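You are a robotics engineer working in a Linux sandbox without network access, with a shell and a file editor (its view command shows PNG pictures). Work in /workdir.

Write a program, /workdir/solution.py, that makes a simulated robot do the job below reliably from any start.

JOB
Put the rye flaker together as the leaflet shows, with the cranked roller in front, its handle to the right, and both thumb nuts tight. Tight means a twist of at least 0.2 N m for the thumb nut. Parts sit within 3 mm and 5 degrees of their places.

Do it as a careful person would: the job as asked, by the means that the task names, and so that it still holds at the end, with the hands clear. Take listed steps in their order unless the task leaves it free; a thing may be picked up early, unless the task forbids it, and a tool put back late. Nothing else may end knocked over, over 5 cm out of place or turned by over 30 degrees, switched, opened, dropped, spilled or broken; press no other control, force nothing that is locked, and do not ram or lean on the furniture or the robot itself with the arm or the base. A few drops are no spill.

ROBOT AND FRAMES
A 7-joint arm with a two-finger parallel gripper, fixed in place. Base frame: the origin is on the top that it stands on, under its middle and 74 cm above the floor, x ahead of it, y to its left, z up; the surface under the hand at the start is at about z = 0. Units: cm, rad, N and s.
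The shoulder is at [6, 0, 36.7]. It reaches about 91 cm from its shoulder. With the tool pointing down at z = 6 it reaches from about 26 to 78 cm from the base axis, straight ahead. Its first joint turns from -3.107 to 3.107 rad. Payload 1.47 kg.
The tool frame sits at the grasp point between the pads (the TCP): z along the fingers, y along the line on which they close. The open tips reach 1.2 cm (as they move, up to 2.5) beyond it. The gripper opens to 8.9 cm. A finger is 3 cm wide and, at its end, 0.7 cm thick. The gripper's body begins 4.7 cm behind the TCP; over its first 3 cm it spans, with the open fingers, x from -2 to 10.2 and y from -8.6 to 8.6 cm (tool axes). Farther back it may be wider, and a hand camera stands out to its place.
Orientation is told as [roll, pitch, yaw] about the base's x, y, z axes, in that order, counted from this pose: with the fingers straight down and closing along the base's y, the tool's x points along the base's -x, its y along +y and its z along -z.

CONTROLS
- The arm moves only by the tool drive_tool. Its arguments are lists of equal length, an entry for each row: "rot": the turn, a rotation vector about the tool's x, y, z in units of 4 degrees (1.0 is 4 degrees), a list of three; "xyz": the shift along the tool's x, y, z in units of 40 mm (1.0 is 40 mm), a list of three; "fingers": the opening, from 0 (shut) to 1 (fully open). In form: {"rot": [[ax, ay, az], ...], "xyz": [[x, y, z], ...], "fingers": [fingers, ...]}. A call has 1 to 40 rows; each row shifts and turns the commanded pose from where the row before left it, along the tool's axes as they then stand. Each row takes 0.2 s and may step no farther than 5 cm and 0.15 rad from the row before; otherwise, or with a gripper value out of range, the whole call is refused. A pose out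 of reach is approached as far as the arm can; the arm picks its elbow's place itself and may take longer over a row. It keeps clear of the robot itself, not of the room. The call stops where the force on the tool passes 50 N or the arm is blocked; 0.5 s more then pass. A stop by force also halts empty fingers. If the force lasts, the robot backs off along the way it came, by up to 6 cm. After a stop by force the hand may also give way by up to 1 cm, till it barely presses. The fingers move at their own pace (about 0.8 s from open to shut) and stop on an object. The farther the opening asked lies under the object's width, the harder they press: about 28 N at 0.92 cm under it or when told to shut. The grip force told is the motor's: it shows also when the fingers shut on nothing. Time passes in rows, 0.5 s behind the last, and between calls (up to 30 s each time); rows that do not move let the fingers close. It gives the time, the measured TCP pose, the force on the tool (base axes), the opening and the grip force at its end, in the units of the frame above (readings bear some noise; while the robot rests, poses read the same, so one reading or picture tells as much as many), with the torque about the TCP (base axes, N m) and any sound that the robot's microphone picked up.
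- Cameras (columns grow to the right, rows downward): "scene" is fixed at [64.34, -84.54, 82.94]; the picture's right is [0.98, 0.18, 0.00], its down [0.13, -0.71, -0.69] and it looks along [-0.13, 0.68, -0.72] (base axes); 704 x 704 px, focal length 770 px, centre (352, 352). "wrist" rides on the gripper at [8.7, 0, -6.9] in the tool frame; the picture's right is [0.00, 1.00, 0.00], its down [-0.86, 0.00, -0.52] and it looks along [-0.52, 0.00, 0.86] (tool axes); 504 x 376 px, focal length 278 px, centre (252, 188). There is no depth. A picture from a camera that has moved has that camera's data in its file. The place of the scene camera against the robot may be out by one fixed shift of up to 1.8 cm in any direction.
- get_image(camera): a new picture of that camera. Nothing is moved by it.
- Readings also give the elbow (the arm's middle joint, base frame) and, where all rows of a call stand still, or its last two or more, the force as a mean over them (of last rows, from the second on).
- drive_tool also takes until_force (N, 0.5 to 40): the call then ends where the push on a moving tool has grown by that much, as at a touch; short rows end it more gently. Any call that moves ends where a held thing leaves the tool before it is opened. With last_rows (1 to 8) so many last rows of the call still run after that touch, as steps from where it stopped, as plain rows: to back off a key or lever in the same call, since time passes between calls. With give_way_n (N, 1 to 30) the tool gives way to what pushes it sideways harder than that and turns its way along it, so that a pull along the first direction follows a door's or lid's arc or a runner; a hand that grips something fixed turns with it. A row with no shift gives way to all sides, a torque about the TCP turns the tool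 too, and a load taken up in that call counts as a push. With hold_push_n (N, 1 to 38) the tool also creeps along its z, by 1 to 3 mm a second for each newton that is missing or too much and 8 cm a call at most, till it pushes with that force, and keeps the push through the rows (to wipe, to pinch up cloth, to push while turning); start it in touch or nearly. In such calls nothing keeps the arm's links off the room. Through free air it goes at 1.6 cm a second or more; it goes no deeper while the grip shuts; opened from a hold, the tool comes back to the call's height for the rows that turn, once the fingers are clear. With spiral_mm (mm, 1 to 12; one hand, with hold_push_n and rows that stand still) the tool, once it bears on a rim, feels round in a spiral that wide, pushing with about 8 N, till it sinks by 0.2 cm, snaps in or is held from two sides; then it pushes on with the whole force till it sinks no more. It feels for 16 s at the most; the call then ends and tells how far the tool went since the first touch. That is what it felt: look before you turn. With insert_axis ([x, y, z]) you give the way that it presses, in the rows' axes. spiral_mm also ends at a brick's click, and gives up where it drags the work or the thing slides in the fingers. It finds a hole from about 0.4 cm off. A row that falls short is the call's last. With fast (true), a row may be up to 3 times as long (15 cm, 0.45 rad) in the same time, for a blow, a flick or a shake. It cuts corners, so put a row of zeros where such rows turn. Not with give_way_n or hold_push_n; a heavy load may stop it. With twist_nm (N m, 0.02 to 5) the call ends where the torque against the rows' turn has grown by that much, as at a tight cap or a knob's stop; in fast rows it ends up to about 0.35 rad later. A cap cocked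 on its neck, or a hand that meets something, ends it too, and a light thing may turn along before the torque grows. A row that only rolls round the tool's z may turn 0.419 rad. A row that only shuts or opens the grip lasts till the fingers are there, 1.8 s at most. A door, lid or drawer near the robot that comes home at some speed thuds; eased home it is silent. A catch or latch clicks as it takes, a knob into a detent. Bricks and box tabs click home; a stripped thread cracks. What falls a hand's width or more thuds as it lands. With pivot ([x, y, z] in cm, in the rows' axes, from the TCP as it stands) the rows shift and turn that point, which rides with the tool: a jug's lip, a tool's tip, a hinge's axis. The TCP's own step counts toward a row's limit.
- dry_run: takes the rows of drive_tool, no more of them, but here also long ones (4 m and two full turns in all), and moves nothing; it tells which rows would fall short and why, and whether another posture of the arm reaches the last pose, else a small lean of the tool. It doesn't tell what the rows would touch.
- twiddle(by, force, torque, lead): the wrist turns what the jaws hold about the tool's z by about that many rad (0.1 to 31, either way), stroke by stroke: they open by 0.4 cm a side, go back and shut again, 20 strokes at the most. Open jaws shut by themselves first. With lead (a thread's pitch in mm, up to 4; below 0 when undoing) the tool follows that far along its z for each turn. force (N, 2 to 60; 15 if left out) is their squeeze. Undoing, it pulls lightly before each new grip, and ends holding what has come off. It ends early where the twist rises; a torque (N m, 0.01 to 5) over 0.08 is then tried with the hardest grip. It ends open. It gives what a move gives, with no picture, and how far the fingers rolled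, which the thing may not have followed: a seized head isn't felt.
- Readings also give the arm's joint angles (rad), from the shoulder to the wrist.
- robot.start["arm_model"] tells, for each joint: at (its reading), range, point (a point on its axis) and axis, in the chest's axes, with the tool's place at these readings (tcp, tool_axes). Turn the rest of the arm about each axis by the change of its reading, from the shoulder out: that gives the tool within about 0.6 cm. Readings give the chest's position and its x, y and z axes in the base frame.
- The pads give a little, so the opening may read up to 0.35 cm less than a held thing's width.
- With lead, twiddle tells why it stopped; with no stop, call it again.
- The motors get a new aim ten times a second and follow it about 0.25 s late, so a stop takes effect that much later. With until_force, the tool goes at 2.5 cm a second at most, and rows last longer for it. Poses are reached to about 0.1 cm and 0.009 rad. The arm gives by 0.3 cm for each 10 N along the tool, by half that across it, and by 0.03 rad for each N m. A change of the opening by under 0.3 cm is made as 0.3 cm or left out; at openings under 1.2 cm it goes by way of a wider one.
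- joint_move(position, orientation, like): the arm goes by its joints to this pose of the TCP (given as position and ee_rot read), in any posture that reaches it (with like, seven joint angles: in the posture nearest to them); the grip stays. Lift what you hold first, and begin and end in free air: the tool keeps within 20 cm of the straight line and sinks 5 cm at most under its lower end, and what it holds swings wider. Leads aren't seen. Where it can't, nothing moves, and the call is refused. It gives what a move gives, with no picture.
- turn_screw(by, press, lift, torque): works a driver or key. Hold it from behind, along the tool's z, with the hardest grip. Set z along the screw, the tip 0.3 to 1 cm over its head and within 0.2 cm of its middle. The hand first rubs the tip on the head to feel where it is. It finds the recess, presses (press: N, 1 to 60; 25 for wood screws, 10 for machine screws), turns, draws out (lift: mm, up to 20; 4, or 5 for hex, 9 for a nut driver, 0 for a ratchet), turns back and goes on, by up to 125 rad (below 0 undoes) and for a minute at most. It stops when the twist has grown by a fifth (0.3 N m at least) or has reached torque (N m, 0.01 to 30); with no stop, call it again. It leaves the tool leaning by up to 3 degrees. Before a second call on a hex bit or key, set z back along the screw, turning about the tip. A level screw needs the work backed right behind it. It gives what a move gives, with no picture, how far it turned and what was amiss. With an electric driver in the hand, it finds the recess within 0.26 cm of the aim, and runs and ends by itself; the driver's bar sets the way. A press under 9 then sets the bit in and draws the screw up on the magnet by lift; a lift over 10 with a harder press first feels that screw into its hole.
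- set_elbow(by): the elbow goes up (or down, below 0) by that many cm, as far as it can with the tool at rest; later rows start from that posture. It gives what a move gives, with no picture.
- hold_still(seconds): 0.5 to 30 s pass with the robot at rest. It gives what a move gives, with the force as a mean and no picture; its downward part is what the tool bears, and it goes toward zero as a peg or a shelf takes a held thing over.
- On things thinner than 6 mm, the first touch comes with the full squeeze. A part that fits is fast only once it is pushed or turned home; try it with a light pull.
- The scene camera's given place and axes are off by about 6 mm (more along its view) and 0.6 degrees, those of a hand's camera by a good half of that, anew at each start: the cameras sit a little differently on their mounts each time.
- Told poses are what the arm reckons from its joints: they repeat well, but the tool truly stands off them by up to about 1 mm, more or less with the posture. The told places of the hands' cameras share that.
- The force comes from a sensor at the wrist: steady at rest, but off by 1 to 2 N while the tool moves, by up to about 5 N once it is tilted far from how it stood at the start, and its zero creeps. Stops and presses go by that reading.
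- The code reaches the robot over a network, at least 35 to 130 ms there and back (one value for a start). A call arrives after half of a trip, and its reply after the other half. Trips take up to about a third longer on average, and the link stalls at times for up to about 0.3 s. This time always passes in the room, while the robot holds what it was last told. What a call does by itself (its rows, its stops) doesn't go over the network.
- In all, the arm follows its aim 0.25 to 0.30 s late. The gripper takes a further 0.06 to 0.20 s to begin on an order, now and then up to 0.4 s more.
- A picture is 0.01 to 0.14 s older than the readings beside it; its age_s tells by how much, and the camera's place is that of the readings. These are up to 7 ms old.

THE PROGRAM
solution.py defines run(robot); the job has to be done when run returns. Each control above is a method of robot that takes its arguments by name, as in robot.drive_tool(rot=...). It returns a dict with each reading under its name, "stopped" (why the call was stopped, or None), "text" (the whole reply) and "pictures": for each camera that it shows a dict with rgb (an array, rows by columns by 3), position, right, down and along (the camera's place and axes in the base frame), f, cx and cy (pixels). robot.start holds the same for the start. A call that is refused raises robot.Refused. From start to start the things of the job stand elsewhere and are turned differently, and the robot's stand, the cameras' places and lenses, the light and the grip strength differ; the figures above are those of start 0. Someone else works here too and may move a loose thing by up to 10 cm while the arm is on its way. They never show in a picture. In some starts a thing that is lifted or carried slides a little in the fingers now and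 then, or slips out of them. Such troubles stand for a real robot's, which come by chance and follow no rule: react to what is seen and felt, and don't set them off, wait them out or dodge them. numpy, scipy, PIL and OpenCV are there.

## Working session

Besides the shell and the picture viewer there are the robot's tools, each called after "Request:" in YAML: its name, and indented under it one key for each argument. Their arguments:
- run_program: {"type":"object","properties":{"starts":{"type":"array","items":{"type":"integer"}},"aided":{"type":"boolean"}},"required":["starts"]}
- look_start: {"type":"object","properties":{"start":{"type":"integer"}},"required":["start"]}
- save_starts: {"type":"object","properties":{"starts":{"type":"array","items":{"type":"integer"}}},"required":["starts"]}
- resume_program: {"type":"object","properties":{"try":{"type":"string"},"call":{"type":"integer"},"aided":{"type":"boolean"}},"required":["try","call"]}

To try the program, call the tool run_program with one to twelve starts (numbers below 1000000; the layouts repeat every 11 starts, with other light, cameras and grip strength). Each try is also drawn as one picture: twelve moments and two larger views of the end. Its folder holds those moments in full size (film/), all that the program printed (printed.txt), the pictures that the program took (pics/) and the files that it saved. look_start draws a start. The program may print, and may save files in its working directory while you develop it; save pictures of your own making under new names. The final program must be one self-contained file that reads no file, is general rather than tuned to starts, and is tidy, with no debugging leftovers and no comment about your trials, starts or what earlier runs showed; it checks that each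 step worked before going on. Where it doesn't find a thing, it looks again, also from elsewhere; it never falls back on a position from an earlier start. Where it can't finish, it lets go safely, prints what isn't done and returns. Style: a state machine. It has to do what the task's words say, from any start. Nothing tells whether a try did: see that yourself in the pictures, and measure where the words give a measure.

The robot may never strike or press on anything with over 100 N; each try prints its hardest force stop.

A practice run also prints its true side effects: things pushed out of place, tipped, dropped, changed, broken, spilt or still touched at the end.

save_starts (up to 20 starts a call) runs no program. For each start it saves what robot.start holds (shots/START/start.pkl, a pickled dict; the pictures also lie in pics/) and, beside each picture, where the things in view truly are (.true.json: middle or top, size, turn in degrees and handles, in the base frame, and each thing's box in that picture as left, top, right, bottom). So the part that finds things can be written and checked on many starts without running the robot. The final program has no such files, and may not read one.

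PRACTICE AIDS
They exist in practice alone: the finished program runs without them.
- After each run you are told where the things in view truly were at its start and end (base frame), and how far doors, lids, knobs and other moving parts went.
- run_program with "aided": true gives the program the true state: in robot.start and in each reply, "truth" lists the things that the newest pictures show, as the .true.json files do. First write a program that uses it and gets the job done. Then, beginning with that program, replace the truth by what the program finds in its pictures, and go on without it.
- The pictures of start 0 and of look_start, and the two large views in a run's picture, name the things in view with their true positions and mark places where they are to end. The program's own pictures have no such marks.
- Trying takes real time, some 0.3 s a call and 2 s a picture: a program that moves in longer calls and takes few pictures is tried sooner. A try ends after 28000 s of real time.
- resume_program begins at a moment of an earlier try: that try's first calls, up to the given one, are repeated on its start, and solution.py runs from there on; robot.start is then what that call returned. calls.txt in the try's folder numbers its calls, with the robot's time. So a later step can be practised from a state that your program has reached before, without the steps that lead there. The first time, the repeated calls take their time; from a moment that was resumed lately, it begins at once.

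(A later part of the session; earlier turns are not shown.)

Request:
run_program:
  starts: [55,56,57,58,59,60,61,62,63,64,65]
  aided: false

```text
start 55: the program ran to its end; ended at 1169 s after 562 calls; force stops 0; side effects: none; picture: runs/038_start55/film.png
truly, at the start (base frame, cm): flaker frame middle [47.2, -15.1, 6.9], turned -49.0 degrees; enamel catcher middle [20.9, -5.9, 1.7], turned -131.0 degrees; bronze bearing middle [38.3, -6.5, 1.5], turned 151.0 degrees; black keeper middle [36.5, 22.7, 1.3], turned -60.0 degrees; green panel middle [43.8, 0.8, 3.3], turned -43.0 degrees; bronze bearing middle [55.8, 4.8, 1.5], turned 35.0 degrees; black keeper middle [46.9, 12.9, 1.3], turned -124.0 degrees; green panel middle [47.6, 4.9, 3.3], turned -43.0 degrees; cranked roller middle [70.9, -22.4, 5.4], turned -43.0 degrees; plain roller middle [74.0, -14.8, 7.8], turned -43.0 degrees; top plate middle [61.9, -39.0, 1.1], turned 44.0 degrees; copper hopper middle [76.5, -44.4, 3.6], turned -41.0 degrees; thumb nut middle [50.2, -29.3, 0.8], turned -90.0 degrees; thumb nut middle [60.1, -24.7, 0.8], turned -52.0 degrees; roller rest middle [71.3, -17.6, 4.0], turned -43.0 degrees; panel holder middle [45.7, 2.8, 1.1], turned -43.0 degrees
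truly, at the end (base frame, cm): flaker frame middle [47.2, -15.1, 6.9], turned -49.0 degrees; enamel catcher middle [48.1, -14.3, 3.1], turned -49.0 degrees; bronze bearing middle [51.9, -16.9, 7.5], turned -49.0 degrees; black keeper middle [51.9, -16.9, 10.3], turned 131.0 degrees; green panel middle [45.1, -16.8, 8.8], turned -49.0 degrees; cranked roller middle [49.4, -17.2, 6.1], turned -49.0 degrees; plain roller middle [50.5, -12.2, 8.5], turned 131.0 degrees; top plate middle [49.0, -13.6, 12.7], turned -49.0 degrees; copper hopper middle [49.0, -13.6, 16.0], turned 131.0 degrees; thumb nut middle [42.1, -13.6, 13.2], turned 170.0 degrees; thumb nut middle [55.7, -13.6, 13.2], turned -117.0 degrees; panel holder middle [45.7, 2.8, 1.1], turned -43.0 degrees; roller rest middle [71.3, -17.6, 4.0], turned -43.0 degrees; leaflet middle [71.3, 7.7, 13.3], turned -45.0 degrees
trouble: the catcher has left the fingers
trouble: the fingers met something on the way to the catcher
trouble: the fingers met something on the way to the catcher
trouble: the fingers met something on the way to the catcher
trouble: the fingers met something on the way to the catcher
the flaker is together

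start 56: the program ran to its end; ended at 1612 s after 841 calls; force stops 0; side effects: none; picture: runs/038_start56/film.png
truly, at the start (base frame, cm): flaker frame middle [46.4, -15.0, 6.9], turned 87.0 degrees; enamel catcher middle [81.6, -23.9, 1.7], turned 49.0 degrees; bronze bearing middle [64.4, -5.8, 1.5], turned -8.0 degrees; black keeper middle [52.9, -37.6, 1.3], turned -85.0 degrees; green panel middle [59.4, -25.5, 3.3], turned -180.0 degrees; bronze bearing middle [74.1, -7.5, 1.5], turned 2.0 degrees; black keeper middle [49.6, -1.4, 1.3], turned 121.0 degrees; green panel middle [59.5, -31.0, 3.3], turned -180.0 degrees; cranked roller middle [19.8, -27.6, 5.4], turned 173.0 degrees; plain roller middle [21.8, -35.6, 7.8], turned 173.0 degrees; top plate middle [23.7, -5.8, 1.1], turned -55.0 degrees; thumb nut middle [40.6, -31.0, 0.8], turned 97.0 degrees; thumb nut middle [31.0, -17.6, 0.8], turned -21.0 degrees; panel holder middle [59.5, -28.2, 1.1], turned -180.0 degrees; roller rest middle [22.3, -31.8, 4.0], turned 173.0 degrees
truly, at the end (base frame, cm): flaker frame middle [46.4, -15.0, 6.9], turned 87.0 degrees; enamel catcher middle [45.2, -14.9, 3.1], turned 87.0 degrees; black keeper middle [44.4, -10.5, 10.3], turned 87.0 degrees; green panel middle [49.1, -15.1, 8.8], turned 87.0 degrees; bronze bearing middle [44.4, -10.4, 7.5], turned -93.0 degrees; cranked roller middle [46.4, -11.9, 6.1], turned 87.0 degrees; plain roller middle [42.2, -14.8, 8.5], turned -93.0 degrees; top plate middle [44.2, -14.9, 12.7], turned -93.0 degrees; copper hopper middle [44.1, -14.9, 16.0], turned -93.0 degrees; thumb nut middle [49.0, -19.7, 13.2], turned 170.0 degrees; thumb nut middle [39.3, -10.1, 13.2], turned 48.0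 degrees; panel holder middle [59.7, -28.2, 1.1], turned -177.0 degrees; roller rest middle [22.3, -31.8, 4.0], turned 173.0 degrees; leaflet middle [42.1, -51.2, 13.3], turned 180.0 degrees
trouble: the bearing has left the fingers
trouble: the bearing has left the fingers
trouble: the bearing has left the fingers
trouble: the keeper has left the fingers
trouble: the keeper has left the fingers
trouble: the keeper has left the fingers
trouble: the nut is not where it was
the flaker is together

start 57: the program ran to its end; ended at 971 s after 489 calls; force stops 0; side effects: none; picture: runs/038_start57/film.png
truly, at the start (base frame, cm): flaker frame middle [57.7, -0.8, 6.9], turned 152.0 degrees; enamel catcher middle [45.9, 11.7, 1.7], turned 145.0 degrees; bronze bearing middle [34.3, 25.3, 1.5], turned 140.0 degrees; black keeper middle [57.1, 34.6, 1.3], turned -134.0 degrees; green panel middle [68.3, 13.8, 3.3], turned -133.0 degrees; bronze bearing middle [48.1, 26.9, 1.5], turned -97.0 degrees; black keeper middle [56.7, 47.6, 1.3], turned 97.0 degrees; green panel middle [72.4, 10.1, 3.3], turned -133.0 degrees; cranked roller middle [37.9, -17.0, 5.4], turned -116.0 degrees; plain roller middle [46.1, -17.7, 7.8], turned -116.0 degrees; top plate middle [23.5, -1.3, 1.1], turned -20.0 degrees; copper hopper middle [24.2, -29.1, 3.6], turned -66.0 degrees; thumb nut middle [31.8, 7.7, 0.8], turned -101.0 degrees; thumb nut middle [38.2, -3.6, 0.8], turned -164.0 degrees
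truly, at the end (base frame, cm): flaker frame middle [57.7, -0.8, 6.9], turned 152.0 degrees; enamel catcher middle [57.1, -1.8, 3.1], turned 152.0 degrees; bronze bearing middle [52.8, -0.6, 7.5], turned 152.0 degrees; green panel middle [59.0, 1.7, 8.8], turned 152.0 degrees; black keeper middle [52.8, -0.6, 10.3], turned 152.0 degrees; cranked roller middle [54.9, 0.6, 6.1], turned 152.0 degrees; plain roller middle [55.7, -4.5, 8.5], turned -28.0 degrees; top plate middle [56.7, -2.8, 12.7], turned -29.0 degrees; copper hopper middle [56.7, -2.7, 16.0], turned -29.0 degrees; thumb nut middle [50.3, -5.1, 13.2], turned 36.0 degrees; thumb nut middle [63.0, -0.4, 13.2], turned -56.0 degrees; leaflet middle [68.8, -17.9, 13.3], turned -135.0 degrees; panel holder middle [70.3, 12.0, 1.1], turned -132.0 degrees; roller rest middle [42.6, -16.0, 4.0], turned -116.0 degrees
trouble: the keeper does not sit in its seat
the flaker is together

start 58: the program ran to its end; ended at 972 s after 472 calls; force stops 0; side effects: none; picture: runs/038_start58/film.png
truly, at the start (base frame, cm): flaker frame middle [37.1, 32.2, 6.9], turned -106.0 degrees; enamel catcher middle [47.4, 64.5, 1.7], turned -14.0 degrees; bronze bearing middle [43.2, 17.4, 1.5], turned 72.0 degrees; black keeper middle [37.5, 71.9, 1.3], turned -21.0 degrees; green panel middle [24.4, 47.8, 3.3], turned -95.0 degrees; bronze bearing middle [18.6, 34.4, 1.5], turned 12.0 degrees; black keeper middle [18.8, 63.3, 1.3], turned 142.0 degrees; green panel middle [29.9, 47.2, 3.3], turned -95.0 degrees; cranked roller middle [37.9, 1.9, 5.4], turned -96.0 degrees; plain roller middle [45.8, 4.0, 7.8], turned -96.0 degrees; top plate middle [23.5, 4.8, 1.1], turned -16.0 degrees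; copper hopper middle [25.0, -10.9, 3.6], turned -97.0 degrees; thumb nut middle [9.3, 31.0, 0.8], turned 142.0 degrees; thumb nut middle [28.2, 19.5, 0.8], turned 123.0 degrees; panel holder middle [27.2, 47.5, 1.1], turned -95.0 degrees
truly, at the end (base frame, cm): flaker frame middle [37.1, 32.2, 6.9], turned -106.0 degrees; enamel catcher middle [38.3, 31.8, 3.1], turned -106.0 degrees; bronze bearing middle [40.5, 35.7, 7.5], turned -106.0 degrees; green panel middle [34.5, 32.9, 8.8], turned -106.0 degrees; black keeper middle [40.5, 35.8, 10.3], turned -106.0 degrees; cranked roller middle [36.5, 29.2, 6.1], turned -106.0 degrees; plain roller middle [41.3, 31.0, 8.5], turned -106.0 degrees; top plate middle [39.3, 31.5, 12.7], turned 73.0 degrees; copper hopper middle [39.3, 31.5, 16.0], turned 73.0 degrees; thumb nut middle [35.7, 37.3, 13.2], turned 46.0 degrees; leaflet middle [60.9, 30.0, 13.3], turned -90.0 degrees; panel holder middle [27.1, 47.5, 1.1], turned -95.0 degrees; roller rest middle [42.0, 4.4, 4.0], turned -97.0 degrees
the flaker is together

start 59: the program ran to its end; ended at 915 s after 455 calls; force stops 0; side effects: none; picture: runs/038_start59/film.png
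truly, at the start (base frame, cm): flaker frame middle [55.2, 2.5, 6.9], turned 49.0 degrees; enamel catcher middle [80.1, 26.3, 1.7], turned -92.0 degrees; bronze bearing middle [47.7, 30.2, 1.5], turned -154.0 degrees; black keeper middle [41.8, 25.4, 1.3], turned -161.0 degrees; green panel middle [68.9, 12.7, 3.3], turned -153.0 degrees; bronze bearing middle [58.4, 24.3, 1.5], turned 76.0 degrees; black keeper middle [73.6, 39.8, 1.3], turned -129.0 degrees; green panel middle [71.4, 7.8, 3.3], turned -153.0 degrees; cranked roller middle [39.2, -15.2, 5.4], turned -135.0 degrees; plain roller middle [46.7, -18.5, 7.8], turned -135.0 degrees; top plate middle [25.4, 10.9, 1.1], turned 124.0 degrees; copper hopper middle [20.7, -17.5, 3.6], turned -134.0 degrees; thumb nut middle [43.4, 12.1, 0.8], turned -109.0 degrees; thumb nut middle [40.4, 8.1, 0.8], turned 162.0 degrees; panel holder middle [70.1, 10.2, 1.1], turned -153.0 degrees; roller rest middle [44.0, -15.8, 4.0], turned -135.0 degrees
truly, at the end (base frame, cm): flaker frame middle [55.2, 2.5, 6.9], turned 49.0 degrees; enamel catcher middle [54.4, 3.3, 3.1], turned 49.0 degrees; bronze bearing middle [56.5, 7.3, 7.5], turned 49.0 degrees; black keeper middle [56.5, 7.4, 10.3], turned -131.0 degrees; green panel middle [49.8, 7.3, 8.8], turned -131.0 degrees; cranked roller middle [57.1, 4.9, 6.1], turned 48.0 degrees; plain roller middle [52.1, 5.4, 8.5], turned -132.0 degrees; top plate middle [53.6, 4.0, 12.7], turned 49.0 degrees; copper hopper middle [53.6, 4.0, 16.0], turned -131.0 degrees; thumb nut middle [52.7, 10.8, 13.2], turned 176.0 degrees; panel holder middle [70.1, 10.3, 1.1], turned -153.0 degrees; leaflet middle [71.1, -14.3, 13.3], turned -133.0 degrees; roller rest middle [44.0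, -15.7, 4.0], turned -135.0 degrees
the flaker is together

start 60: the program ran to its end; ended at 1017 s after 531 calls; force stops 0; side effects: none; picture: runs/038_start60/film.png
truly, at the start (base frame, cm): flaker frame middle [34.9, -40.5, 6.9], turned 97.0 degrees; enamel catcher middle [65.9, -51.8, 1.7], turned 65.0 degrees; bronze bearing middle [66.7, -21.9, 1.5], turned -123.0 degrees; black keeper middle [59.9, -27.8, 1.3], turned 90.0 degrees; green panel middle [52.7, -35.8, 3.3], turned -179.0 degrees; bronze bearing middle [72.9, -31.5, 1.5], turned -6.0 degrees; black keeper middle [42.4, -9.2, 1.3], turned 65.0 degrees; green panel middle [52.9, -41.3, 3.3], turned -179.0 degrees; cranked roller middle [10.5, -37.2, 5.4], turned 179.0 degrees; plain roller middle [13.4, -44.9, 7.8], turned 179.0 degrees; top plate middle [9.7, -23.8, 1.1], turned -105.0 degrees; copper hopper middle [0.0, -46.0, 3.6], turned -81.0 degrees; thumb nut middle [29.6, -26.9, 0.8], turned -2.0 degrees; thumb nut middle [34.5, -28.7, 0.8], turned 173.0 degrees; panel holder middle [52.8, -38.6, 1.1], turned -179.0 degrees
truly, at the end (base frame, cm): flaker frame middle [34.9, -40.5, 6.9], turned 97.0 degrees; enamel catcher middle [33.7, -40.7, 3.1], turned 97.0 degrees; black keeper middle [32.1, -36.4, 10.3], turned 97.0 degrees; bronze bearing middle [32.1, -36.4, 7.5], turned -83.0 degrees; green panel middle [27.7, -41.4, 8.8], turned 97.0 degrees; cranked roller middle [34.3, -37.6, 6.1], turned 97.0 degrees; plain roller middle [30.6, -41.1, 8.5], turned -83.0 degrees; top plate middle [32.7, -40.8, 12.7], turned -83.0 degrees; copper hopper middle [32.7, -40.8, 16.0], turned -83.0 degrees; thumb nut middle [27.1, -36.9, 13.2], turned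 89.0 degrees; thumb nut middle [38.2, -44.7, 13.2], turned -105.0 degrees; leaflet middle [34.4, -60.2, 13.3], turned -178.0 degrees; panel holder middle [52.8, -38.6, 1.1], turned -178.0 degrees; roller rest middle [13.5, -41.0, 4.0], turned 179.0 degrees
trouble: the hopper is no longer before the fingers
the flaker is together

start 61: the program ran to its end; ended at 951 s after 472 calls; force stops 0; side effects: none; picture: runs/038_start61/film.png
truly, at the start (base frame, cm): flaker frame middle [38.0, -32.8, 6.9], turned -175.0 degrees; enamel catcher middle [70.1, -37.6, 1.7], turned 58.0 degrees; bronze bearing middle [33.1, -16.2, 1.5], turned -1.0 degrees; black keeper middle [32.0, -7.0, 1.3], turned 139.0 degrees; green panel middle [52.5, -32.6, 3.3], turned 180.0 degrees; bronze bearing middle [72.4, -25.7, 1.5], turned -123.0 degrees; black keeper middle [33.2, -47.5, 1.3], turned 114.0 degrees; green panel middle [52.5, -38.1, 3.3], turned 180.0 degrees; cranked roller middle [10.2, -35.6, 5.4], turned -170.0 degrees; plain roller middle [14.5, -42.7, 7.8], turned -170.0 degrees; top plate middle [14.1, -19.4, 1.1], turned 33.0 degrees; copper hopper middle [-3.8, -35.6, 3.6], turned -178.0 degrees; thumb nut middle [28.1, -19.0, 0.8], turned 79.0 degrees; thumb nut middle [24.8, -31.6, 0.8], turned -77.0 degrees; panel holder middle [52.5, -35.3, 1.1], turned 180.0 degrees
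truly, at the end (base frame, cm): flaker frame middle [38.0, -32.8, 6.9], turned -175.0 degrees; enamel catcher middle [38.1, -34.0, 3.1], turned -175.0 degrees; bronze bearing middle [42.6, -34.7, 7.5], turned -175.0 degrees; green panel middle [37.7, -30.1, 8.8], turned 5.0 degrees; black keeper middle [42.6, -34.7, 10.3], turned -174.0 degrees; cranked roller middle [34.9, -33.3, 6.1], turned -175.0 degrees; plain roller middle [38.4, -37.1, 8.5], turned -175.0 degrees; top plate middle [38.2, -35.2, 12.7], turned -175.0 degrees; copper hopper middle [38.2, -35.1, 16.0], turned 5.0 degrees; thumb nut middle [42.2, -29.6, 13.2], turned 92.0 degrees; panel holder middle [52.5, -35.3, 1.1], turned -180.0 degrees; leaflet middle [38.7, -61.1, 13.3], turned -180.0 degrees; roller rest middle [13.8, -38.8, 4.0], turned -170.0 degrees
the flaker is together

start 62: the program ran to its end; ended at 1121 s after 569 calls; force stops 0; side effects: none; picture: runs/038_start62/film.png
truly, at the start (base frame, cm): flaker frame middle [54.6, -29.5, 6.9], turned 178.0 degrees; enamel catcher middle [76.0, -28.8, 1.7], turned 100.0 degrees; bronze bearing middle [38.6, -35.7, 1.5], turned -168.0 degrees; black keeper middle [46.7, -44.8, 1.3], turned -65.0 degrees; green panel middle [70.9, -36.3, 3.3], turned 176.0 degrees; bronze bearing middle [67.4, -16.8, 1.5], turned -99.0 degrees; black keeper middle [76.4, -10.6, 1.3], turned -117.0 degrees; green panel middle [70.6, -41.8, 3.3], turned 176.0 degrees; cranked roller middle [23.6, -37.5, 5.4], turned -180.0 degrees; plain roller middle [26.7, -45.2, 7.8], turned -180.0 degrees; top plate middle [25.6, -25.7, 1.1], turned -74.0 degrees; copper hopper middle [5.7, -41.8, 3.6], turned -66.0 degrees; thumb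 nut middle [45.8, -15.9, 0.8], turned 180.0 degrees; thumb nut middle [44.4, -30.4, 0.8], turned -50.0 degrees; roller rest middle [26.6, -41.3, 4.0], turned -180.0 degrees
truly, at the end (base frame, cm): flaker frame middle [54.6, -29.5, 6.9], turned 178.0 degrees; enamel catcher middle [54.6, -30.6, 3.1], turned 178.0 degrees; black keeper middle [59.0, -31.8, 10.3], turned -2.0 degrees; green panel middle [54.8, -26.7, 8.8], turned 178.0 degrees; bronze bearing middle [59.0, -31.8, 7.5], turned -2.0 degrees; cranked roller middle [51.6, -29.6, 6.1], turned 178.0 degrees; plain roller middle [54.6, -33.8, 8.5], turned -2.0 degrees; top plate middle [54.6, -31.7, 12.7], turned -2.0 degrees; copper hopper middle [54.6, -31.7, 16.0], turned -2.0 degrees; thumb nut middle [59.2, -26.7, 13.2], turned -11.0 degrees; panel holder middle [70.7, -39.0, 1.1], turned 176.0 degrees; leaflet middle [50.3, -59.5, 13.3], turned 179.0 degrees; roller rest middle [26.7, -41.3, 4.0], turned -180.0 degrees
trouble: the panel has left the fingers
the flaker is together

start 63: the program ran to its end; ended at 1039 s after 519 calls; force stops 0; side effects: none; picture: runs/038_start63/film.png
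truly, at the start (base frame, cm): flaker frame middle [42.3, -33.3, 6.9], turned -165.0 degrees; enamel catcher middle [75.0, -45.5, 1.7], turned 161.0 degrees; bronze bearing middle [50.7, -12.0, 1.5], turned -128.0 degrees; black keeper middle [67.0, -30.2, 1.3], turned 125.0 degrees; green panel middle [60.4, -37.7, 3.3], turned -169.0 degrees; bronze bearing middle [61.6, -22.8, 1.5], turned -59.0 degrees; black keeper middle [56.0, -1.6, 1.3], turned 78.0 degrees; green panel middle [61.4, -43.1, 3.3], turned -169.0 degrees; cranked roller middle [15.2, -36.7, 5.4], turned -164.0 degrees; plain roller middle [20.2, -43.3, 7.8], turned -164.0 degrees; top plate middle [16.4, -17.3, 1.1], turned -108.0 degrees; copper hopper middle [-2.3, -36.4, 3.6], turned -50.0 degrees; thumb nut middle [24.5, -28.5, 0.8], turned 173.0 degrees; thumb nut middle [30.0, -37.9, 0.8], turned -158.0 degrees; roller rest middle [19.1, -39.5, 4.0], turned -164.0 degrees; leaflet middle [37.6, -59.3, 13.3], turned 178.0 degrees
truly, at the end (base frame, cm): flaker frame middle [42.3, -33.3, 6.9], turned -165.0 degrees; enamel catcher middle [42.5, -34.5, 3.1], turned -165.0 degrees; bronze bearing middle [47.1, -34.4, 7.5], turned 15.0 degrees; green panel middle [41.6, -30.7, 8.8], turned 15.0 degrees; black keeper middle [47.1, -34.4, 10.3], turned -165.0 degrees; cranked roller middle [39.4, -34.4, 6.1], turned -165.0 degrees; plain roller middle [43.3, -37.5, 8.5], turned 15.0 degrees; top plate middle [42.8, -35.5, 12.7], turned 14.0 degrees; copper hopper middle [42.8, -35.5, 16.0], turned 15.0 degrees; thumb nut middle [45.9, -29.4, 13.2], turned -29.0 degrees; leaflet middle [37.6, -59.3, 13.3], turned 178.0 degrees; panel holder middle [60.9, -40.4, 1.1], turned -169.0 degrees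; roller rest middle [19.1, -39.5, 4.0], turned -164.0 degrees
the flaker is together

start 64: the program ran to its end; ended at 1012 s after 509 calls; force stops 0; side effects: none; picture: runs/038_start64/film.png
truly, at the start (base frame, cm): flaker frame middle [37.6, -21.7, 6.9], turned -51.0 degrees; enamel catcher middle [38.2, 18.5, 1.7], turned -133.0 degrees; bronze bearing middle [29.1, -7.9, 1.5], turned 27.0 degrees; black keeper middle [22.3, 10.6, 1.3], turned 50.0 degrees; green panel middle [48.0, 4.9, 3.3], turned -22.0 degrees; bronze bearing middle [51.6, 22.8, 1.5], turned 13.0 degrees; black keeper middle [41.9, -4.5, 1.3], turned -155.0 degrees; green panel middle [50.1, 10.0, 3.3], turned -22.0 degrees; cranked roller middle [73.1, -21.3, 5.4], turned -57.0 degrees; plain roller middle [77.9, -14.6, 7.8], turned -57.0 degrees; top plate middle [56.5, -43.1, 1.1], turned 132.0 degrees; copper hopper middle [73.1, -47.3, 3.6], turned -15.0 degrees; thumb nut middle [61.7, -33.6, 0.8], turned 161.0 degrees; thumb nut middle [50.0, -26.7, 0.8], turned -28.0 degrees
truly, at the end (base frame, cm): flaker frame middle [37.5, -21.7, 6.9], turned -51.0 degrees; enamel catcher middle [38.4, -20.9, 3.1], turned -51.0 degrees; bronze bearing middle [42.1, -23.7, 7.5], turned -51.0 degrees; black keeper middle [42.1, -23.7, 10.3], turned -51.0 degrees; cranked roller middle [39.7, -24.0, 6.1], turned -50.0 degrees; plain roller middle [40.9, -18.9, 8.5], turned -51.0 degrees; top plate middle [39.3, -20.3, 12.7], turned -51.0 degrees; copper hopper middle [39.3, -20.3, 16.0], turned 130.0 degrees; thumb nut middle [46.1, -20.5, 13.2], turned 81.0 degrees; thumb nut middle [32.5, -20.0, 13.2], turned -96.0 degrees; panel holder middle [49.0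, 7.4, 1.1], turned -22.0 degrees; roller rest middle [74.6, -16.7, 4.0], turned -57.0 degrees
trouble: the bearing has left the fingers
the flaker is together

start 65: the program ran to its end; ended at 1007 s after 490 calls; force stops 0; side effects: none; picture: runs/038_start65/film.png
truly, at the start (base frame, cm): flaker frame middle [44.6, 5.8, 6.9], turned -118.0 degrees; enamel catcher middle [77.0, 31.1, 1.7], turned 106.0 degrees; bronze bearing middle [65.3, 32.1, 1.5], turned 138.0 degrees; black keeper middle [53.6, 28.5, 1.3], turned -59.0 degrees; green panel middle [55.0, 18.9, 3.3], turned -133.0 degrees; bronze bearing middle [45.6, 30.4, 1.5], turned 84.0 degrees; black keeper middle [37.9, 41.9, 1.3], turned -6.0 degrees; green panel middle [59.1, 15.1, 3.3], turned -133.0 degrees; cranked roller middle [20.0, -6.4, 5.4], turned -158.0 degrees; plain roller middle [25.6, -12.4, 7.8], turned -158.0 degrees; top plate middle [32.2, 24.2, 1.1], turned 171.0 degrees; copper hopper middle [12.6, -28.3, 3.6], turned 121.0 degrees; thumb nut middle [26.9, 10.3, 0.8], turned -169.0 degrees; thumb nut middle [34.1, -2.8, 0.8], turned -95.0 degrees; panel holder middle [57.1, 17.0, 1.1], turned -133.0 degrees; leaflet middle [60.7, -11.2, 13.3], turned -135.0 degrees
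truly, at the end (base frame, cm): flaker frame middle [44.6, 5.8, 6.9], turned -118.0 degrees; enamel catcher middle [45.7, 5.3, 3.1], turned -118.0 degrees; green panel middle [42.2, 7.1, 8.8], turned 62.0 degrees; bronze bearing middle [48.7, 8.7, 7.5], turned -118.0 degrees; black keeper middle [48.6, 8.7, 10.3], turned -118.0 degrees; cranked roller middle [43.4, 3.1, 6.1], turned -118.0 degrees; plain roller middle [48.3, 3.8, 8.5], turned 62.0 degrees; top plate middle [46.5, 4.8, 12.7], turned -118.0 degrees; copper hopper middle [46.5, 4.8, 16.0], turned -118.0 degrees; thumb nut middle [44.2, 11.1, 13.2], turned 157.0 degrees; leaflet middle [60.7, -11.2, 13.3], turned -135.0 degrees; panel holder middle [57.0, 17.0, 1.1], turned -133.0 degrees; roller rest middle [24.1, -8.8, 4.0], turned -158.0 degrees
the flaker is together
```

```bash
cd /workdir; for s in 55 56 57; do echo "== $s"; grep -nE "^!!|>>>|REFUSED" runs/038_start$s/log.txt; done; echo; grep -nE -B7 ">>> trouble: the (bearing|keeper) has left" runs/038_start56/log.txt | grep -v "fit " | cut -c1-170
```

```text
== 55
215:>>> trouble: the catcher has left the fingers
298:>>> trouble: the fingers met something on the way to the catcher
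317:>>> trouble: the fingers met something on the way to the catcher
335:>>> trouble: the fingers met something on the way to the catcher
353:>>> trouble: the fingers met something on the way to the catcher
1256:>>> the flaker is together
== 56
347:>>> trouble: the bearing has left the fingers
392:>>> trouble: the bearing has left the fingers
500:>>> trouble: the bearing has left the fingers
866:>>> trouble: the keeper has left the fingers
950:>>> trouble: the keeper has left the fingers
998:488 joint_move REFUSED it found no way there; nothing moved
1000:>>> trouble: the keeper has left the fingers
1087:545 joint_move REFUSED it found no way there; nothing moved
1374:>>> trouble: the nut is not where it was
1674:>>> the flaker is together
== 57
573:>>> trouble: the keeper does not sit in its seat
1125:>>> the flaker is together

340-128 drive 1  t 269.1 [64.49 -5.8   3.27] F [0.1 0.2 0.3] w 1.61 28.4 q   
341-129 drive 2  t 270.2 [64.49 -5.8   3.27] F [0.1 0.3 0.3] w 1.61 27.9 q   
342-130 picture 29
344-131 drive 3  t 271.7 [64.48 -5.76  5.62] F [ 0.3 -0.1  0. ] w 1.43 1.5 q   
345-== carry bearing bearing
346-132 drive 4  t 272.5 [64.47 -5.76  5.79] F [0.4 0.1 0. ] w 0.43 0.1 q  stopped in row 1: the held thing left the tool; the commanded pose is now the measured one 
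347:>>> trouble: the bearing has left the fingers
--
386-157 drive 9 {'until_force': 5.0} t 318.7 [64.6  -5.87  3.27] F [0.2 0.1 0.1] w 3.56 0.0 q   
387-158 drive 1  t 320.0 [64.58 -5.83  3.28] F [0.7 0.  0.4] w 1.61 28.3 q   
388-159 drive 2  t 321.1 [64.56 -5.85  3.28] F [0.3 0.2 1.5] w 1.61 28.1 q   
389-160 picture 37
391-161 drive 3  t 322.6 [64.64 -5.91  5.66] F [-2.5  0.9  4.7] w 0.84 3.7 q   
392:>>> trouble: the bearing has left the fingers
--
493-215 drive 2  t 407.1 [74.09 -7.51  3.25] F [0.  0.  0.4] w 1.61 28.1 q   
494-216 picture 51
496-217 drive 3  t 408.6 [74.18 -7.42  5.44] F [ 0.   0.2 -2.7] w 1.61 27.3 q   
497-== carry bearing bearing
498-218 drive 4  t 410.4 [74.25 -7.43 13.53] F [ 0.4 -0.3 -2.7] w 1.61 28.5 q   
499-219 joint 0  t 412.0 [66.67 -9.89 18.39] F [-0.4 -0.3 -1.4] w 0.31 0.0 q [-0.2  0.6  0.   1.6 -0.   0.9 -1.2] the held thing left the tool; the commanded pose is now 
500:>>> trouble: the bearing has left the fingers
--
859-399 drive 2  t 673.3 [ 53.09 -37.69   3.12] F [-0.1  0.   0.3] w 1.61 28.2 q   
860-400 picture 91
862-401 drive 3  t 674.9 [ 53.02 -37.6    5.44] F [-0.1  0.2 -0.7] w 1.61 27.5 q   
863-== carry keeper keeper
864-402 drive 4  t 676.6 [ 53.01 -37.54  13.47] F [ 0.   0.2 -0.6] w 1.61 27.8 q   
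865-403 joint 0  t 678.0 [ 52.4  -25.15  19.15] F [1.1 2.6 2.5] w 0.4 0.0 q [-0.5  0.4 -0.   2.   0.   0.8 -0.6] the held thing left the tool; the commanded pose is now t
866:>>> trouble: the keeper has left the fingers
--
943-452 drive 1  t 766.2 [57.45  5.3   2.29] F [-0.3  0.7  2.5] w 7.9 28.2 q   
944-453 drive 2  t 767.3 [57.44  5.29  2.29] F [-0.2  1.   2.5] w 7.9 27.6 q   
945-454 picture 103
947-455 drive 3  t 768.8 [57.42  5.22  4.43] F [0.1 1.  1.1] w 7.9 28.2 q   
948-== park keeper keeper
949-456 drive 6  t 772.0 [57.48  5.19 16.45] F [0.3 0.6 1.1] w 6.67 0.1 q  stopped in row 6: the held thing left the tool; the commanded pose is now the measured one 
950:>>> trouble: the keeper has left the fingers
--
993-485 picture 111
995-486 drive 3  t 820.4 [52.87 10.39  4.49] F [-0.4  0.2 -0.3] w 7.9 28.0 q   
996-== park keeper keeper
997-487 drive 5  t 823.3 [52.82 10.52 14.51] F [-0.5  0.5 -0.5] w 7.9 27.9 q   
998-488 joint_move REFUSED it found no way there; nothing moved
999-489 joint 0  t 826.1 [49.67  9.83 13.61] F [-0.9  1.6 -0.1] w 6.67 0.1 q [ 0.7  0.5 -0.2  2.  -0.6  1.1  0.9] the held thing left the tool; the commanded pose is now 
1000:>>> trouble: the keeper has left the fingers
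```

```bash
cd /workdir && sed -n 205,400p runs/038_start55/log.txt | grep -v "    fit" | cut -c1-165 | grep -vE "drive [12]  t" | head -130
```

```text
54 drive 8 {'until_force': 5.0} t 129.1 [20.52 -5.6   3.43] F [-0.1  1.1 -0.2] w 7.59 0.0 q   
57 picture 16
58 drive 3  t 132.9 [20.64 -5.55  5.61] F [ 0.1  0.7 -1.8] w 5.61 28.1 q   
== park catcher catcher
59 drive 5  t 139.1 [20.6  -5.54 15.56] F [-0.3  1.   0. ] w 4.41 0.0 q  stopped in row 5: the held thing left the tool; the commanded pose is now the measured one 
   cpu 4.6
>>> trouble: the catcher has left the fingers
== recover catcher catcher
61 drive 15 {'until_force': 10.0} t 143.9 [23.9  -8.33 21.08] F [-0.2  1.  -0.3] w 6.48 0.1 q   
== plan catcher catcher
    grip tilt 37 w 5.6 cost 1.99 park True at [21.65 -6.49  0.  ]
== find catcher catcher
64 joint 0  t 150.1 [24.94  4.93 24.15] F [-1.2  0.1  0.6] w 8.88 0.0 q [ 0.6 -0.3  0.1  2.7 -0.3  1.4  2.8]  
65 picture 17
67 joint 0  t 155.2 [22.12 -6.13 23.18] F [0.3 0.8 0.3] w 8.88 0.0 q [-0.4 -0.3  0.   2.7  0.   1.4  0. ]  
68 joint 0  t 159.1 [ 16.88 -16.31  24.1 ] F [ 0.4  1.4 -0.6] w 8.88 0.0 q [-1.3 -0.3 -0.1  2.7  0.3  1.4 -2.7]  
69 picture 18
    among catcher 0.77 [20.29 -5.85  0.  ] up 1.00
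71 joint 0  t 165.7 [20.48 -4.73 21.  ] F [ 0.   0.3 -0.4] w 8.88 0.1 q [-0.3 -0.3 -0.   2.8 -0.   1.3  0. ]  
72 joint 0  t 169.6 [21.52  4.58 20.01] F [-1.1 -1.1  0.2] w 8.88 0.0 q [ 0.7 -0.4  0.1  2.9 -0.4  1.3  2.8]  
73 picture 19
76 joint 0  t 176.2 [18.42 -4.16 20.92] F [-0.2  0.3 -0.2] w 8.88 0.0 q [-0.3 -0.4  0.   2.8  0.   1.4 -0. ]  
77 joint 0  t 180.1 [ 14.75 -13.52  20.02] F [0.  1.1 0.1] w 8.88 0.0 q [-1.4 -0.4 -0.1  2.9  0.3  1.3 -2.8]  
78 picture 20
    among catcher 0.81 [20.27 -5.85  0.  ] up 1.00
   cpu 10.0
    leaflet [64.32  0.86] -44 | frame [ 48.93 -13.55] -48 | rest [ 71.35 -17.58] 136 | cranked roller [ 68.71 -20.32] -43 | plain roller [ 74.   -14.76] 136 | holder
== plan catcher catcher
   cpu 7.9
    grip tilt 38 w 5.6 cost 2.19 park True at [20.27 -5.85  0.  ]
== reach catcher catcher
80 joint 0  t 200.8 [23.27 -9.7  10.82] F [ 0.   0.9 -0.1] w 7.59 0.0 q [-0.7  0.2  0.   2.7  0.2  1.   0.1]  
82 picture 21
    among catcher 0.68 [20.17 -5.79  0.  ] up 1.00
    measure catcher True [-0.1   0.05  0.  ] 0.2 
   cpu 5.0
== take catcher catcher
84 drive 4 {'until_force': 5.0} t 209.0 [22.02 -8.24  6.47] F [-0.3  1.   0. ] w 7.59 0.0 q   
85 picture 22
86 drive 8 {'until_force': 5.0} t 211.4 [20.55 -6.29  3.4 ] F [ 0.3  0.6 -0.4] w 7.59 0.1 q   
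89 picture 23
90 drive 3  t 215.2 [20.52 -6.26  5.61] F [ 0.2  1.1 -1.8] w 5.61 27.8 q   
== park catcher catcher
91 drive 5  t 221.5 [20.51 -6.3  15.58] F [-0.1  0.9 -1.8] w 5.61 27.7 q   
92 joint 0  t 224.5 [29.46 34.5  12.37] F [-0.7  0.4 -1.5] w 5.61 27.7 q [0.6 0.5 0.2 2.1 0.6 1.  0.6]  
93 drive 3  t 226.5 [29.48 34.48  8.41] F [ 0.2  0.5 -1.4] w 5.61 28.1 q   
94 drive 3  t 227.8 [29.47 34.48  8.37] F [ 0.1  0.3 -1.3] w 5.61 28.0 q   
95 picture 24
    hold  
96 drive 4  t 230.1 [29.48 34.54  5.6 ] F [-0.1  0.8 -1.3] w 5.61 27.6 q   
97 drive 8 {'until_force': 4.0} t 232.3 [29.52 34.54  3.43] F [-0.3 -0.3  0.5] w 5.61 27.9 q  stopped in row 8: the force on the tool changed by as much as was asked
100 drive 7  t 236.3 [29.47 34.5  10.42] F [-0.6  0.1 -0.4] w 6.51 0.1 q   
   cpu 5.3
== plan catcher catcher
   cpu 3.9
    grip tilt 0 w 5.6 cost 0.18 park False at [28.92 34.7   0.  ]
== reach catcher catcher
103 joint 0  t 246.1 [25.29 35.87 13.83] F [-1.2  0.1  0.5] w 7.65 0.1 q [ 1.   0.2  0.   2.5 -0.   0.5 -1.7]  
104 drive 3  t 247.4 [25.31 35.86  9.85] F [-0.8  0.1  0.4] w 7.65 0.1 q   
105 picture 25
    measure catcher True [ 0.17  0.03 -0.  ] 0.2 
== take catcher catcher
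107 drive 3 {'until_force': 5.0} t 250.8 [25.55 35.91  6.81] F [-0.9 -0.2 -0.2] w 7.65 0.0 q   
108 picture 26
109 drive 8 {'until_force': 5.0} t 253.1 [25.51 35.83  4.21] F [-1.4 -0.5  0. ] w 7.65 0.1 q  stopped in row 7: the force on the tool changed by as much as was asked
>>> trouble: the fingers met something on the way to the catcher
== recover catcher catcher
111 drive 15 {'until_force': 10.0} t 257.6 [25.54 35.8  11.34] F [-1.5 -0.4  0.1] w 7.65 0.1 q   
== plan catcher catcher
   cpu 3.0
    grip tilt 0 w 5.6 cost 0.18 park False at [29.09 34.73 -0.  ]
== reach catcher catcher
113 joint 0  t 265.9 [25.49 35.93 11.84] F [-1.1  0.1  0.1] w 7.65 0.1 q [ 1.1  0.2 -0.   2.5  0.   0.4  1.4]  
115 picture 27
    measure catcher True [-0.07 -0.   -0.  ] 0.0 
== take catcher catcher
117 drive 3 {'until_force': 5.0} t 269.9 [25.42 35.91  6.84] F [-0.9  0.3  0.5] w 7.65 0.0 q   
118 picture 28
119 drive 8 {'until_force': 5.0} t 272.3 [25.41 35.92  3.93] F [-1.4  0.5  0.2] w 7.65 0.0 q  stopped in row 8: the force on the tool changed by as much as was asked
>>> trouble: the fingers met something on the way to the catcher
== recover catcher catcher
121 drive 15 {'until_force': 10.0} t 276.8 [25.39 35.86 10.92] F [-1.4  0.4  0.1] w 7.65 0.0 q   
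== plan catcher catcher
    grip tilt 0 w 5.6 cost 0.18 park False at [29.02 34.73 -0.  ]
== reach catcher catcher
123 joint 0  t 285.2 [25.45 35.92 11.87] F [-1.3  0.1  0. ] w 7.65 0.0 q [ 1.   0.2  0.1  2.5 -0.   0.4 -1.7]  
125 picture 29
    measure catcher True [0.09 0.03 0.  ] 0.0 
== take catcher catcher
127 drive 4 {'until_force': 5.0} t 289.6 [25.61 35.89  6.86] F [-1.3 -0.3  0.6] w 7.65 0.3 q   
128 picture 30
129 drive 9 {'until_force': 5.0} t 292.1 [25.62 35.93  3.86] F [-1.5  0.1  0.3] w 7.65 0.2 q  stopped in row 9: the force on the tool changed by as much as was asked
>>> trouble: the fingers met something on the way to the catcher
== recover catcher catcher
131 drive 15 {'until_force': 10.0} t 296.6 [25.54 35.93 10.89] F [-1.4  0.4  0.4] w 7.65 0.0 q   
== plan catcher catcher
    grip tilt 0 w 5.6 cost 0.18 park False at [29.12 34.76 -0.  ]
== reach catcher catcher
133 joint 0  t 304.5 [25.49 35.95 11.82] F [-0.9  0.2  0.3] w 7.65 0.0 q [ 1.1  0.2 -0.   2.5  0.   0.4  1.4]  
135 picture 31
    measure catcher True [-0.11 -0.01 -0.  ] 0.0 
== take catcher catcher
137 drive 4 {'until_force': 5.0} t 309.0 [25.41 35.89  6.93] F [-0.7  0.1  0.3] w 7.65 0.1 q   
138 picture 32
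139 drive 9 {'until_force': 5.0} t 311.8 [25.4  35.97  3.38] F [-0.4  0.4  0.6] w 7.65 0.0 q  stopped in row 9: the force on the tool changed by as much as was asked
>>> trouble: the fingers met something on the way to the catcher
== recover catcher catcher
141 drive 15 {'until_force': 10.0} t 316.3 [25.41 35.96 10.45] F [-0.8  0.4  0. ] w 7.65 0.1 q   
== plan catcher catcher
   cpu 3.8
    grip tilt 19 w 5.6 cost 1.05 park False at [29.01 34.75 -0.  ]
== reach catcher catcher
143 joint 0  t 322.8 [24.58 34.2  33.89] F [-1.3 -0.3 -0.2] w 7.65 0.0 q [ 1.1 -0.3  0.1  2.3 -0.4  1.1  1.7]  
145 drive 12  t 326.9 [24.57 36.2   9.79] F [-0.4  0.1  0.6] w 7.65 0.1 q   
146 picture 33
    measure catcher True [ 0.02 -0.01  0.  ] 0.0 
== take catcher catcher
148 drive 3 {'until_force': 5.0} t 330.3 [25.49 35.86  7.08] F [-1.5 -0.7  0.6] w 7.65 0.0 q   
149 picture 34
150 drive 9 {'until_force': 5.0} t 332.9 [26.83 35.46  3.23] F [-1.   0.5  0.4] w 7.65 0.1 q   
153 picture 35
154 drive 3  t 336.8 [26.75 35.38  5.44] F [-1.1 -0.3 -0.3] w 5.61 27.7 q   
== carry catcher catcher
155 drive 4  t 340.1 [26.76 35.3  13.45] F [-0.7  0.1 -0.1] w 5.61 28.6 q   
156 joint 0  t 343.1 [44.97  6.24 18.5 ] F [-1.1  0.5 -0.5] w 5.61 27.7 q [ 0.4  0.  -0.2  2.5 -0.1  0.7  0.1]  
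157 joint 0  t 346.1 [ 38.18 -22.94  25.05] F [-0.6  0.6 -0.5] w 5.61 27.7 q [-0.7 -0.2 -0.1  2.5  0.4  0.8 -1.8]  
158 drive 5  t 347.7 [ 38.16 -22.94  18.02] F [-0.7  0.3 -0.2] w 5.61 27.9 q   
== align catcher catcher
159 drive 3  t 349.0 [ 38.17 -22.95  18.04] F [-0.7  0.3 -0.3] w 5.61 27.8 q   
160 picture 36
```

```bash
cd /workdir && sed -n 545,625p runs/038_start57/log.txt | cut -c1-165
```

```text
210 drive 5  t 345.1 [60.49 -4.85 15.87] F [-0.2  0.  -0.8] w 1.59 28.1 q   
211 picture 52
    fit None score 0.58 d [ 0.21 -0.   -0.14] r [0.   1.45 0.01]
    fit None score 0.57 d [ 0.4  -0.   -0.29] r [0.   2.41 0.  ]
    fit None score 0.58 d [ 0.21 -0.   -0.14] r [0.   1.42 0.01]
    fit None score 0.57 d [ 0.4  -0.   -0.29] r [0.   2.39 0.  ]
    hold  
    fit frame score 0.74 d [-0.    0.02  0.  ] r [ 0.    0.01 -0.01]
    frame True [56.65 -2.8  -0.03] 151.64 
212 drive 3  t 346.9 [60.46 -4.93 15.47] F [ 0.   0.2 -0.9] w 1.59 28.2 q   
== insert keeper keeper
213 drive 10 {'until_force': 4.0} t 348.3 [60.46 -4.94 14.5 ] F [-1.   0.1  0.4] w 1.59 27.8 q  stopped in row 5: the force on the tool changed by as much as was ask
214 drive 3  t 349.5 [60.46 -4.94 14.49] F [-3.  -1.2  2.3] w 1.59 27.9 q   
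215 drive 1  t 350.3 [60.41 -4.91 14.51] F [ 0.4 -0.7  0.1] w 1.59 27.9 q   
216 drive 8 {'until_force': 4.0} t 352.7 [60.4  -5.   12.21] F [ 1.  -0.3  0.2] w 1.59 27.9 q  stopped in row 8: the force on the tool changed by as much as was aske
217 drive 1  t 353.9 [60.29 -4.93 12.22] F [ 0.   0.1 -0.1] w 2.48 0.0 q   
218 drive 1  t 354.7 [60.3  -4.93 12.22] F [-0.1  0.2 -0.2] w 2.48 0.0 q   
219 drive 7  t 356.7 [60.32 -4.93 19.18] F [-0.4  0.2 -0.2] w 2.48 0.1 q   
== check keeper keeper
220 picture 53
    fit frame score 0.76 d [-0.04 -0.04 -0.  ] r [-0.    0.01 -0.02]
    frame True [56.71 -2.79 -0.04] 151.62 
    fit keeper score 0.74 d [ 0.02  0.   -0.01] r [-0.26  0.07  0.48]
    fit keeper score 0.83 d [ 0.02 -0.23 -0.27] r [-0.97  0.1   0.36]
    fit keeper score 0.53 d [ 0.02  0.1  -0.02] r [-0.06 -0.13  0.26]
    fit keeper score 0.50 d [ 0.   -0.03 -0.04] r [ 0.01 -0.81  0.61]
    fit keeper score 0.50 d [-0.   -0.15 -0.2 ] r [ 0.09 -1.2   0.81]
    in_seat keeper False 
>>> trouble: the keeper does not sit in its seat
== recover keeper keeper
221 drive 1  t 357.9 [60.32 -4.93 19.17] F [-0.3  0.  -0.1] w 2.48 0.1 q   
== plan keeper keeper
    grip tilt 0 w 1.6 cost 0.00 park False at [60.66 -4.67  9.3 ]
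== reach keeper keeper
222 drive 1  t 359.5 [60.32 -4.93 19.17] F [-0.3  0.1  0. ] w 3.6 0.1 q   
223 joint 0  t 364.0 [60.56 -4.79 19.5 ] F [ 0.  -0.1 -0.2] w 3.6 0.0 q [-0.1  0.4  0.   1.9  0.   0.8  2. ]  
224 picture 54
    fit frame score 0.73 d [0.08 0.01 0.01] r [-0.    0.    0.02]
    frame True [56.64 -2.75 -0.03] 151.64 
    measure frame True [-0.07  0.03  0.01] 0.0 
    fit keeper score 0.74 d [-0.04  0.1  -0.12] r [ 0.1  -0.09 -0.27]
    fit keeper score 0.61 d [-0.05  0.   -0.  ] r [-0.   -0.   -0.07]
    measure keeper True [-0.08 -0.07 -0.12] 0.3 
== take keeper keeper
225 drive 1  t 365.2 [60.57 -4.82 17.87] F [-0.1  0.2  0.1] w 3.6 0.1 q   
226 drive 3 {'until_force': 5.0} t 366.4 [60.49 -4.75 16.39] F [-0.2  0.1  0. ] w 3.6 0.2 q   
227 picture 55
    fit keeper score 0.71 d [-0.02  0.   -0.07] r [-0.03 -0.05  0.22]
228 drive 9 {'until_force': 5.0} t 369.0 [60.46 -4.73 12.29] F [-0.2  0.1 -0.3] w 3.6 0.1 q   
229 drive 1  t 370.2 [60.49 -4.74 12.3 ] F [ 0.7 -0.3 -0.5] w 1.59 28.0 q   
230 drive 2  t 371.2 [60.49 -4.74 12.3 ] F [ 1.  -0.4 -0.6] w 1.59 28.2 q   
231 picture 56
232 drive 7 {'until_force': 10.0} t 373.3 [60.5  -4.68 15.58] F [ 0.   0.1 -0.6] w 1.59 27.6 q   
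== carry keeper keeper
233 drive 3  t 374.6 [60.52 -4.73 20.68] F [-0.2  0.  -0.4] w 1.59 28.2 q   
234 joint 0  t 375.5 [60.46 -4.88 19.41] F [-0.2  0.2 -0.5] w 1.59 27.7 q [-0.1  0.4 -0.   1.9  0.   0.8  2. ]  
235 drive 2  t 376.5 [60.45 -4.88 18.39] F [-0.2  0.3 -0.6] w 1.59 28.0 q   
== align keeper keeper
236 drive 3  t 377.7 [60.46 -4.88 18.41] F [-0.2  0.1 -0.7] w 1.59 28.4 q   
237 picture 57
    hold SLID 
    fit frame score 0.73 d [0.01 0.   0.  ] r [-0.02 -0.   -0.01]
    frame True [56.63 -2.75 -0.03] 151.62 
238 drive 5  t 379.6 [60.45 -4.85 16.17] F [-0.2  0.4 -0.7] w 1.59 27.9 q   
239 picture 58
    hold  
    fit frame score 0.68 d [-0.02  0.01  0.  ] r [-0.01 -0.    0.01]
    frame True [56.65 -2.77 -0.03] 151.63 
240 drive 3  t 381.2 [60.42 -4.82 15.8 ] F [-0.2  0.4 -0.3] w 1.59 27.8 q   
== insert keeper keeper
241 drive 10 {'until_force': 4.0} t 383.7 [60.5  -4.71 12.77] F [ 1.9  1.8 -0.9] w 1.59 28.2 q  stopped in row 10: the force on the tool changed by as much as was as
242 drive 3  t 384.9 [60.53 -4.71 12.67] F [1.5 2.  0.2] w 1.59 28.5 q   
243 drive 1  t 385.7 [60.53 -4.71 12.69] F [ 1.5  0.9 -1.4] w 1.59 28.2 q   
244 drive 3 {'until_force': 4.0} t 387.1 [60.54 -4.75 12.35] F [-0.2  0.4  0.5] w 1.59 28.2 q  stopped in row 3: the force on the tool changed by as much as was aske
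245 drive 1  t 388.2 [60.54 -4.75 12.35] F [-0.1  0.2  0.1] w 2.48 0.1 q   
246 drive 1  t 389.0 [60.55 -4.75 12.35] F [-0.2  0.1  0.2] w 2.48 0.0 q   
247 drive 7  t 391.0 [60.48 -4.75 19.33] F [-0.1  0.1 -0.2] w 2.48 0.0 q   
== check keeper keeper
248 picture 59
    fit frame score 0.75 d [-0.01 -0.03  0.01] r [-0.01  0.    0.  ]
    frame True [56.67 -2.75 -0.02] 151.63 
```

```bash
cd /workdir && python3 w/show.py 038_start55 24,25,26,28,32,34 1.0 2>&1 | tail -3; grep -nE "^(109|119|129|139) " runs/038_start55/log.txt | cut -c1-260; grep -E "^ *(109|119|129|139)\b" runs/038_start55/calls.txt | cut -c1-400
```

```text
297:109 drive 8 {'until_force': 5.0} t 253.1 [25.51 35.83  4.21] F [-1.4 -0.5  0. ] w 7.65 0.1 q  stopped in row 7: the force on the tool changed by as much as was asked; the commanded pos 
316:119 drive 8 {'until_force': 5.0} t 272.3 [25.41 35.92  3.93] F [-1.4  0.5  0.2] w 7.65 0.0 q  stopped in row 8: the force on the tool changed by as much as was asked; the commanded pos 
334:129 drive 9 {'until_force': 5.0} t 292.1 [25.62 35.93  3.86] F [-1.5  0.1  0.3] w 7.65 0.2 q  stopped in row 9: the force on the tool changed by as much as was asked; the commanded pos 
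352:139 drive 9 {'until_force': 5.0} t 311.8 [25.4  35.97  3.38] F [-0.4  0.4  0.6] w 7.65 0.0 q  stopped in row 9: the force on the tool changed by as much as was asked; the commanded pos 
109 253.1 s drive_tool
119 272.3 s drive_tool
129 292.1 s drive_tool
139 311.8 s drive_tool
```

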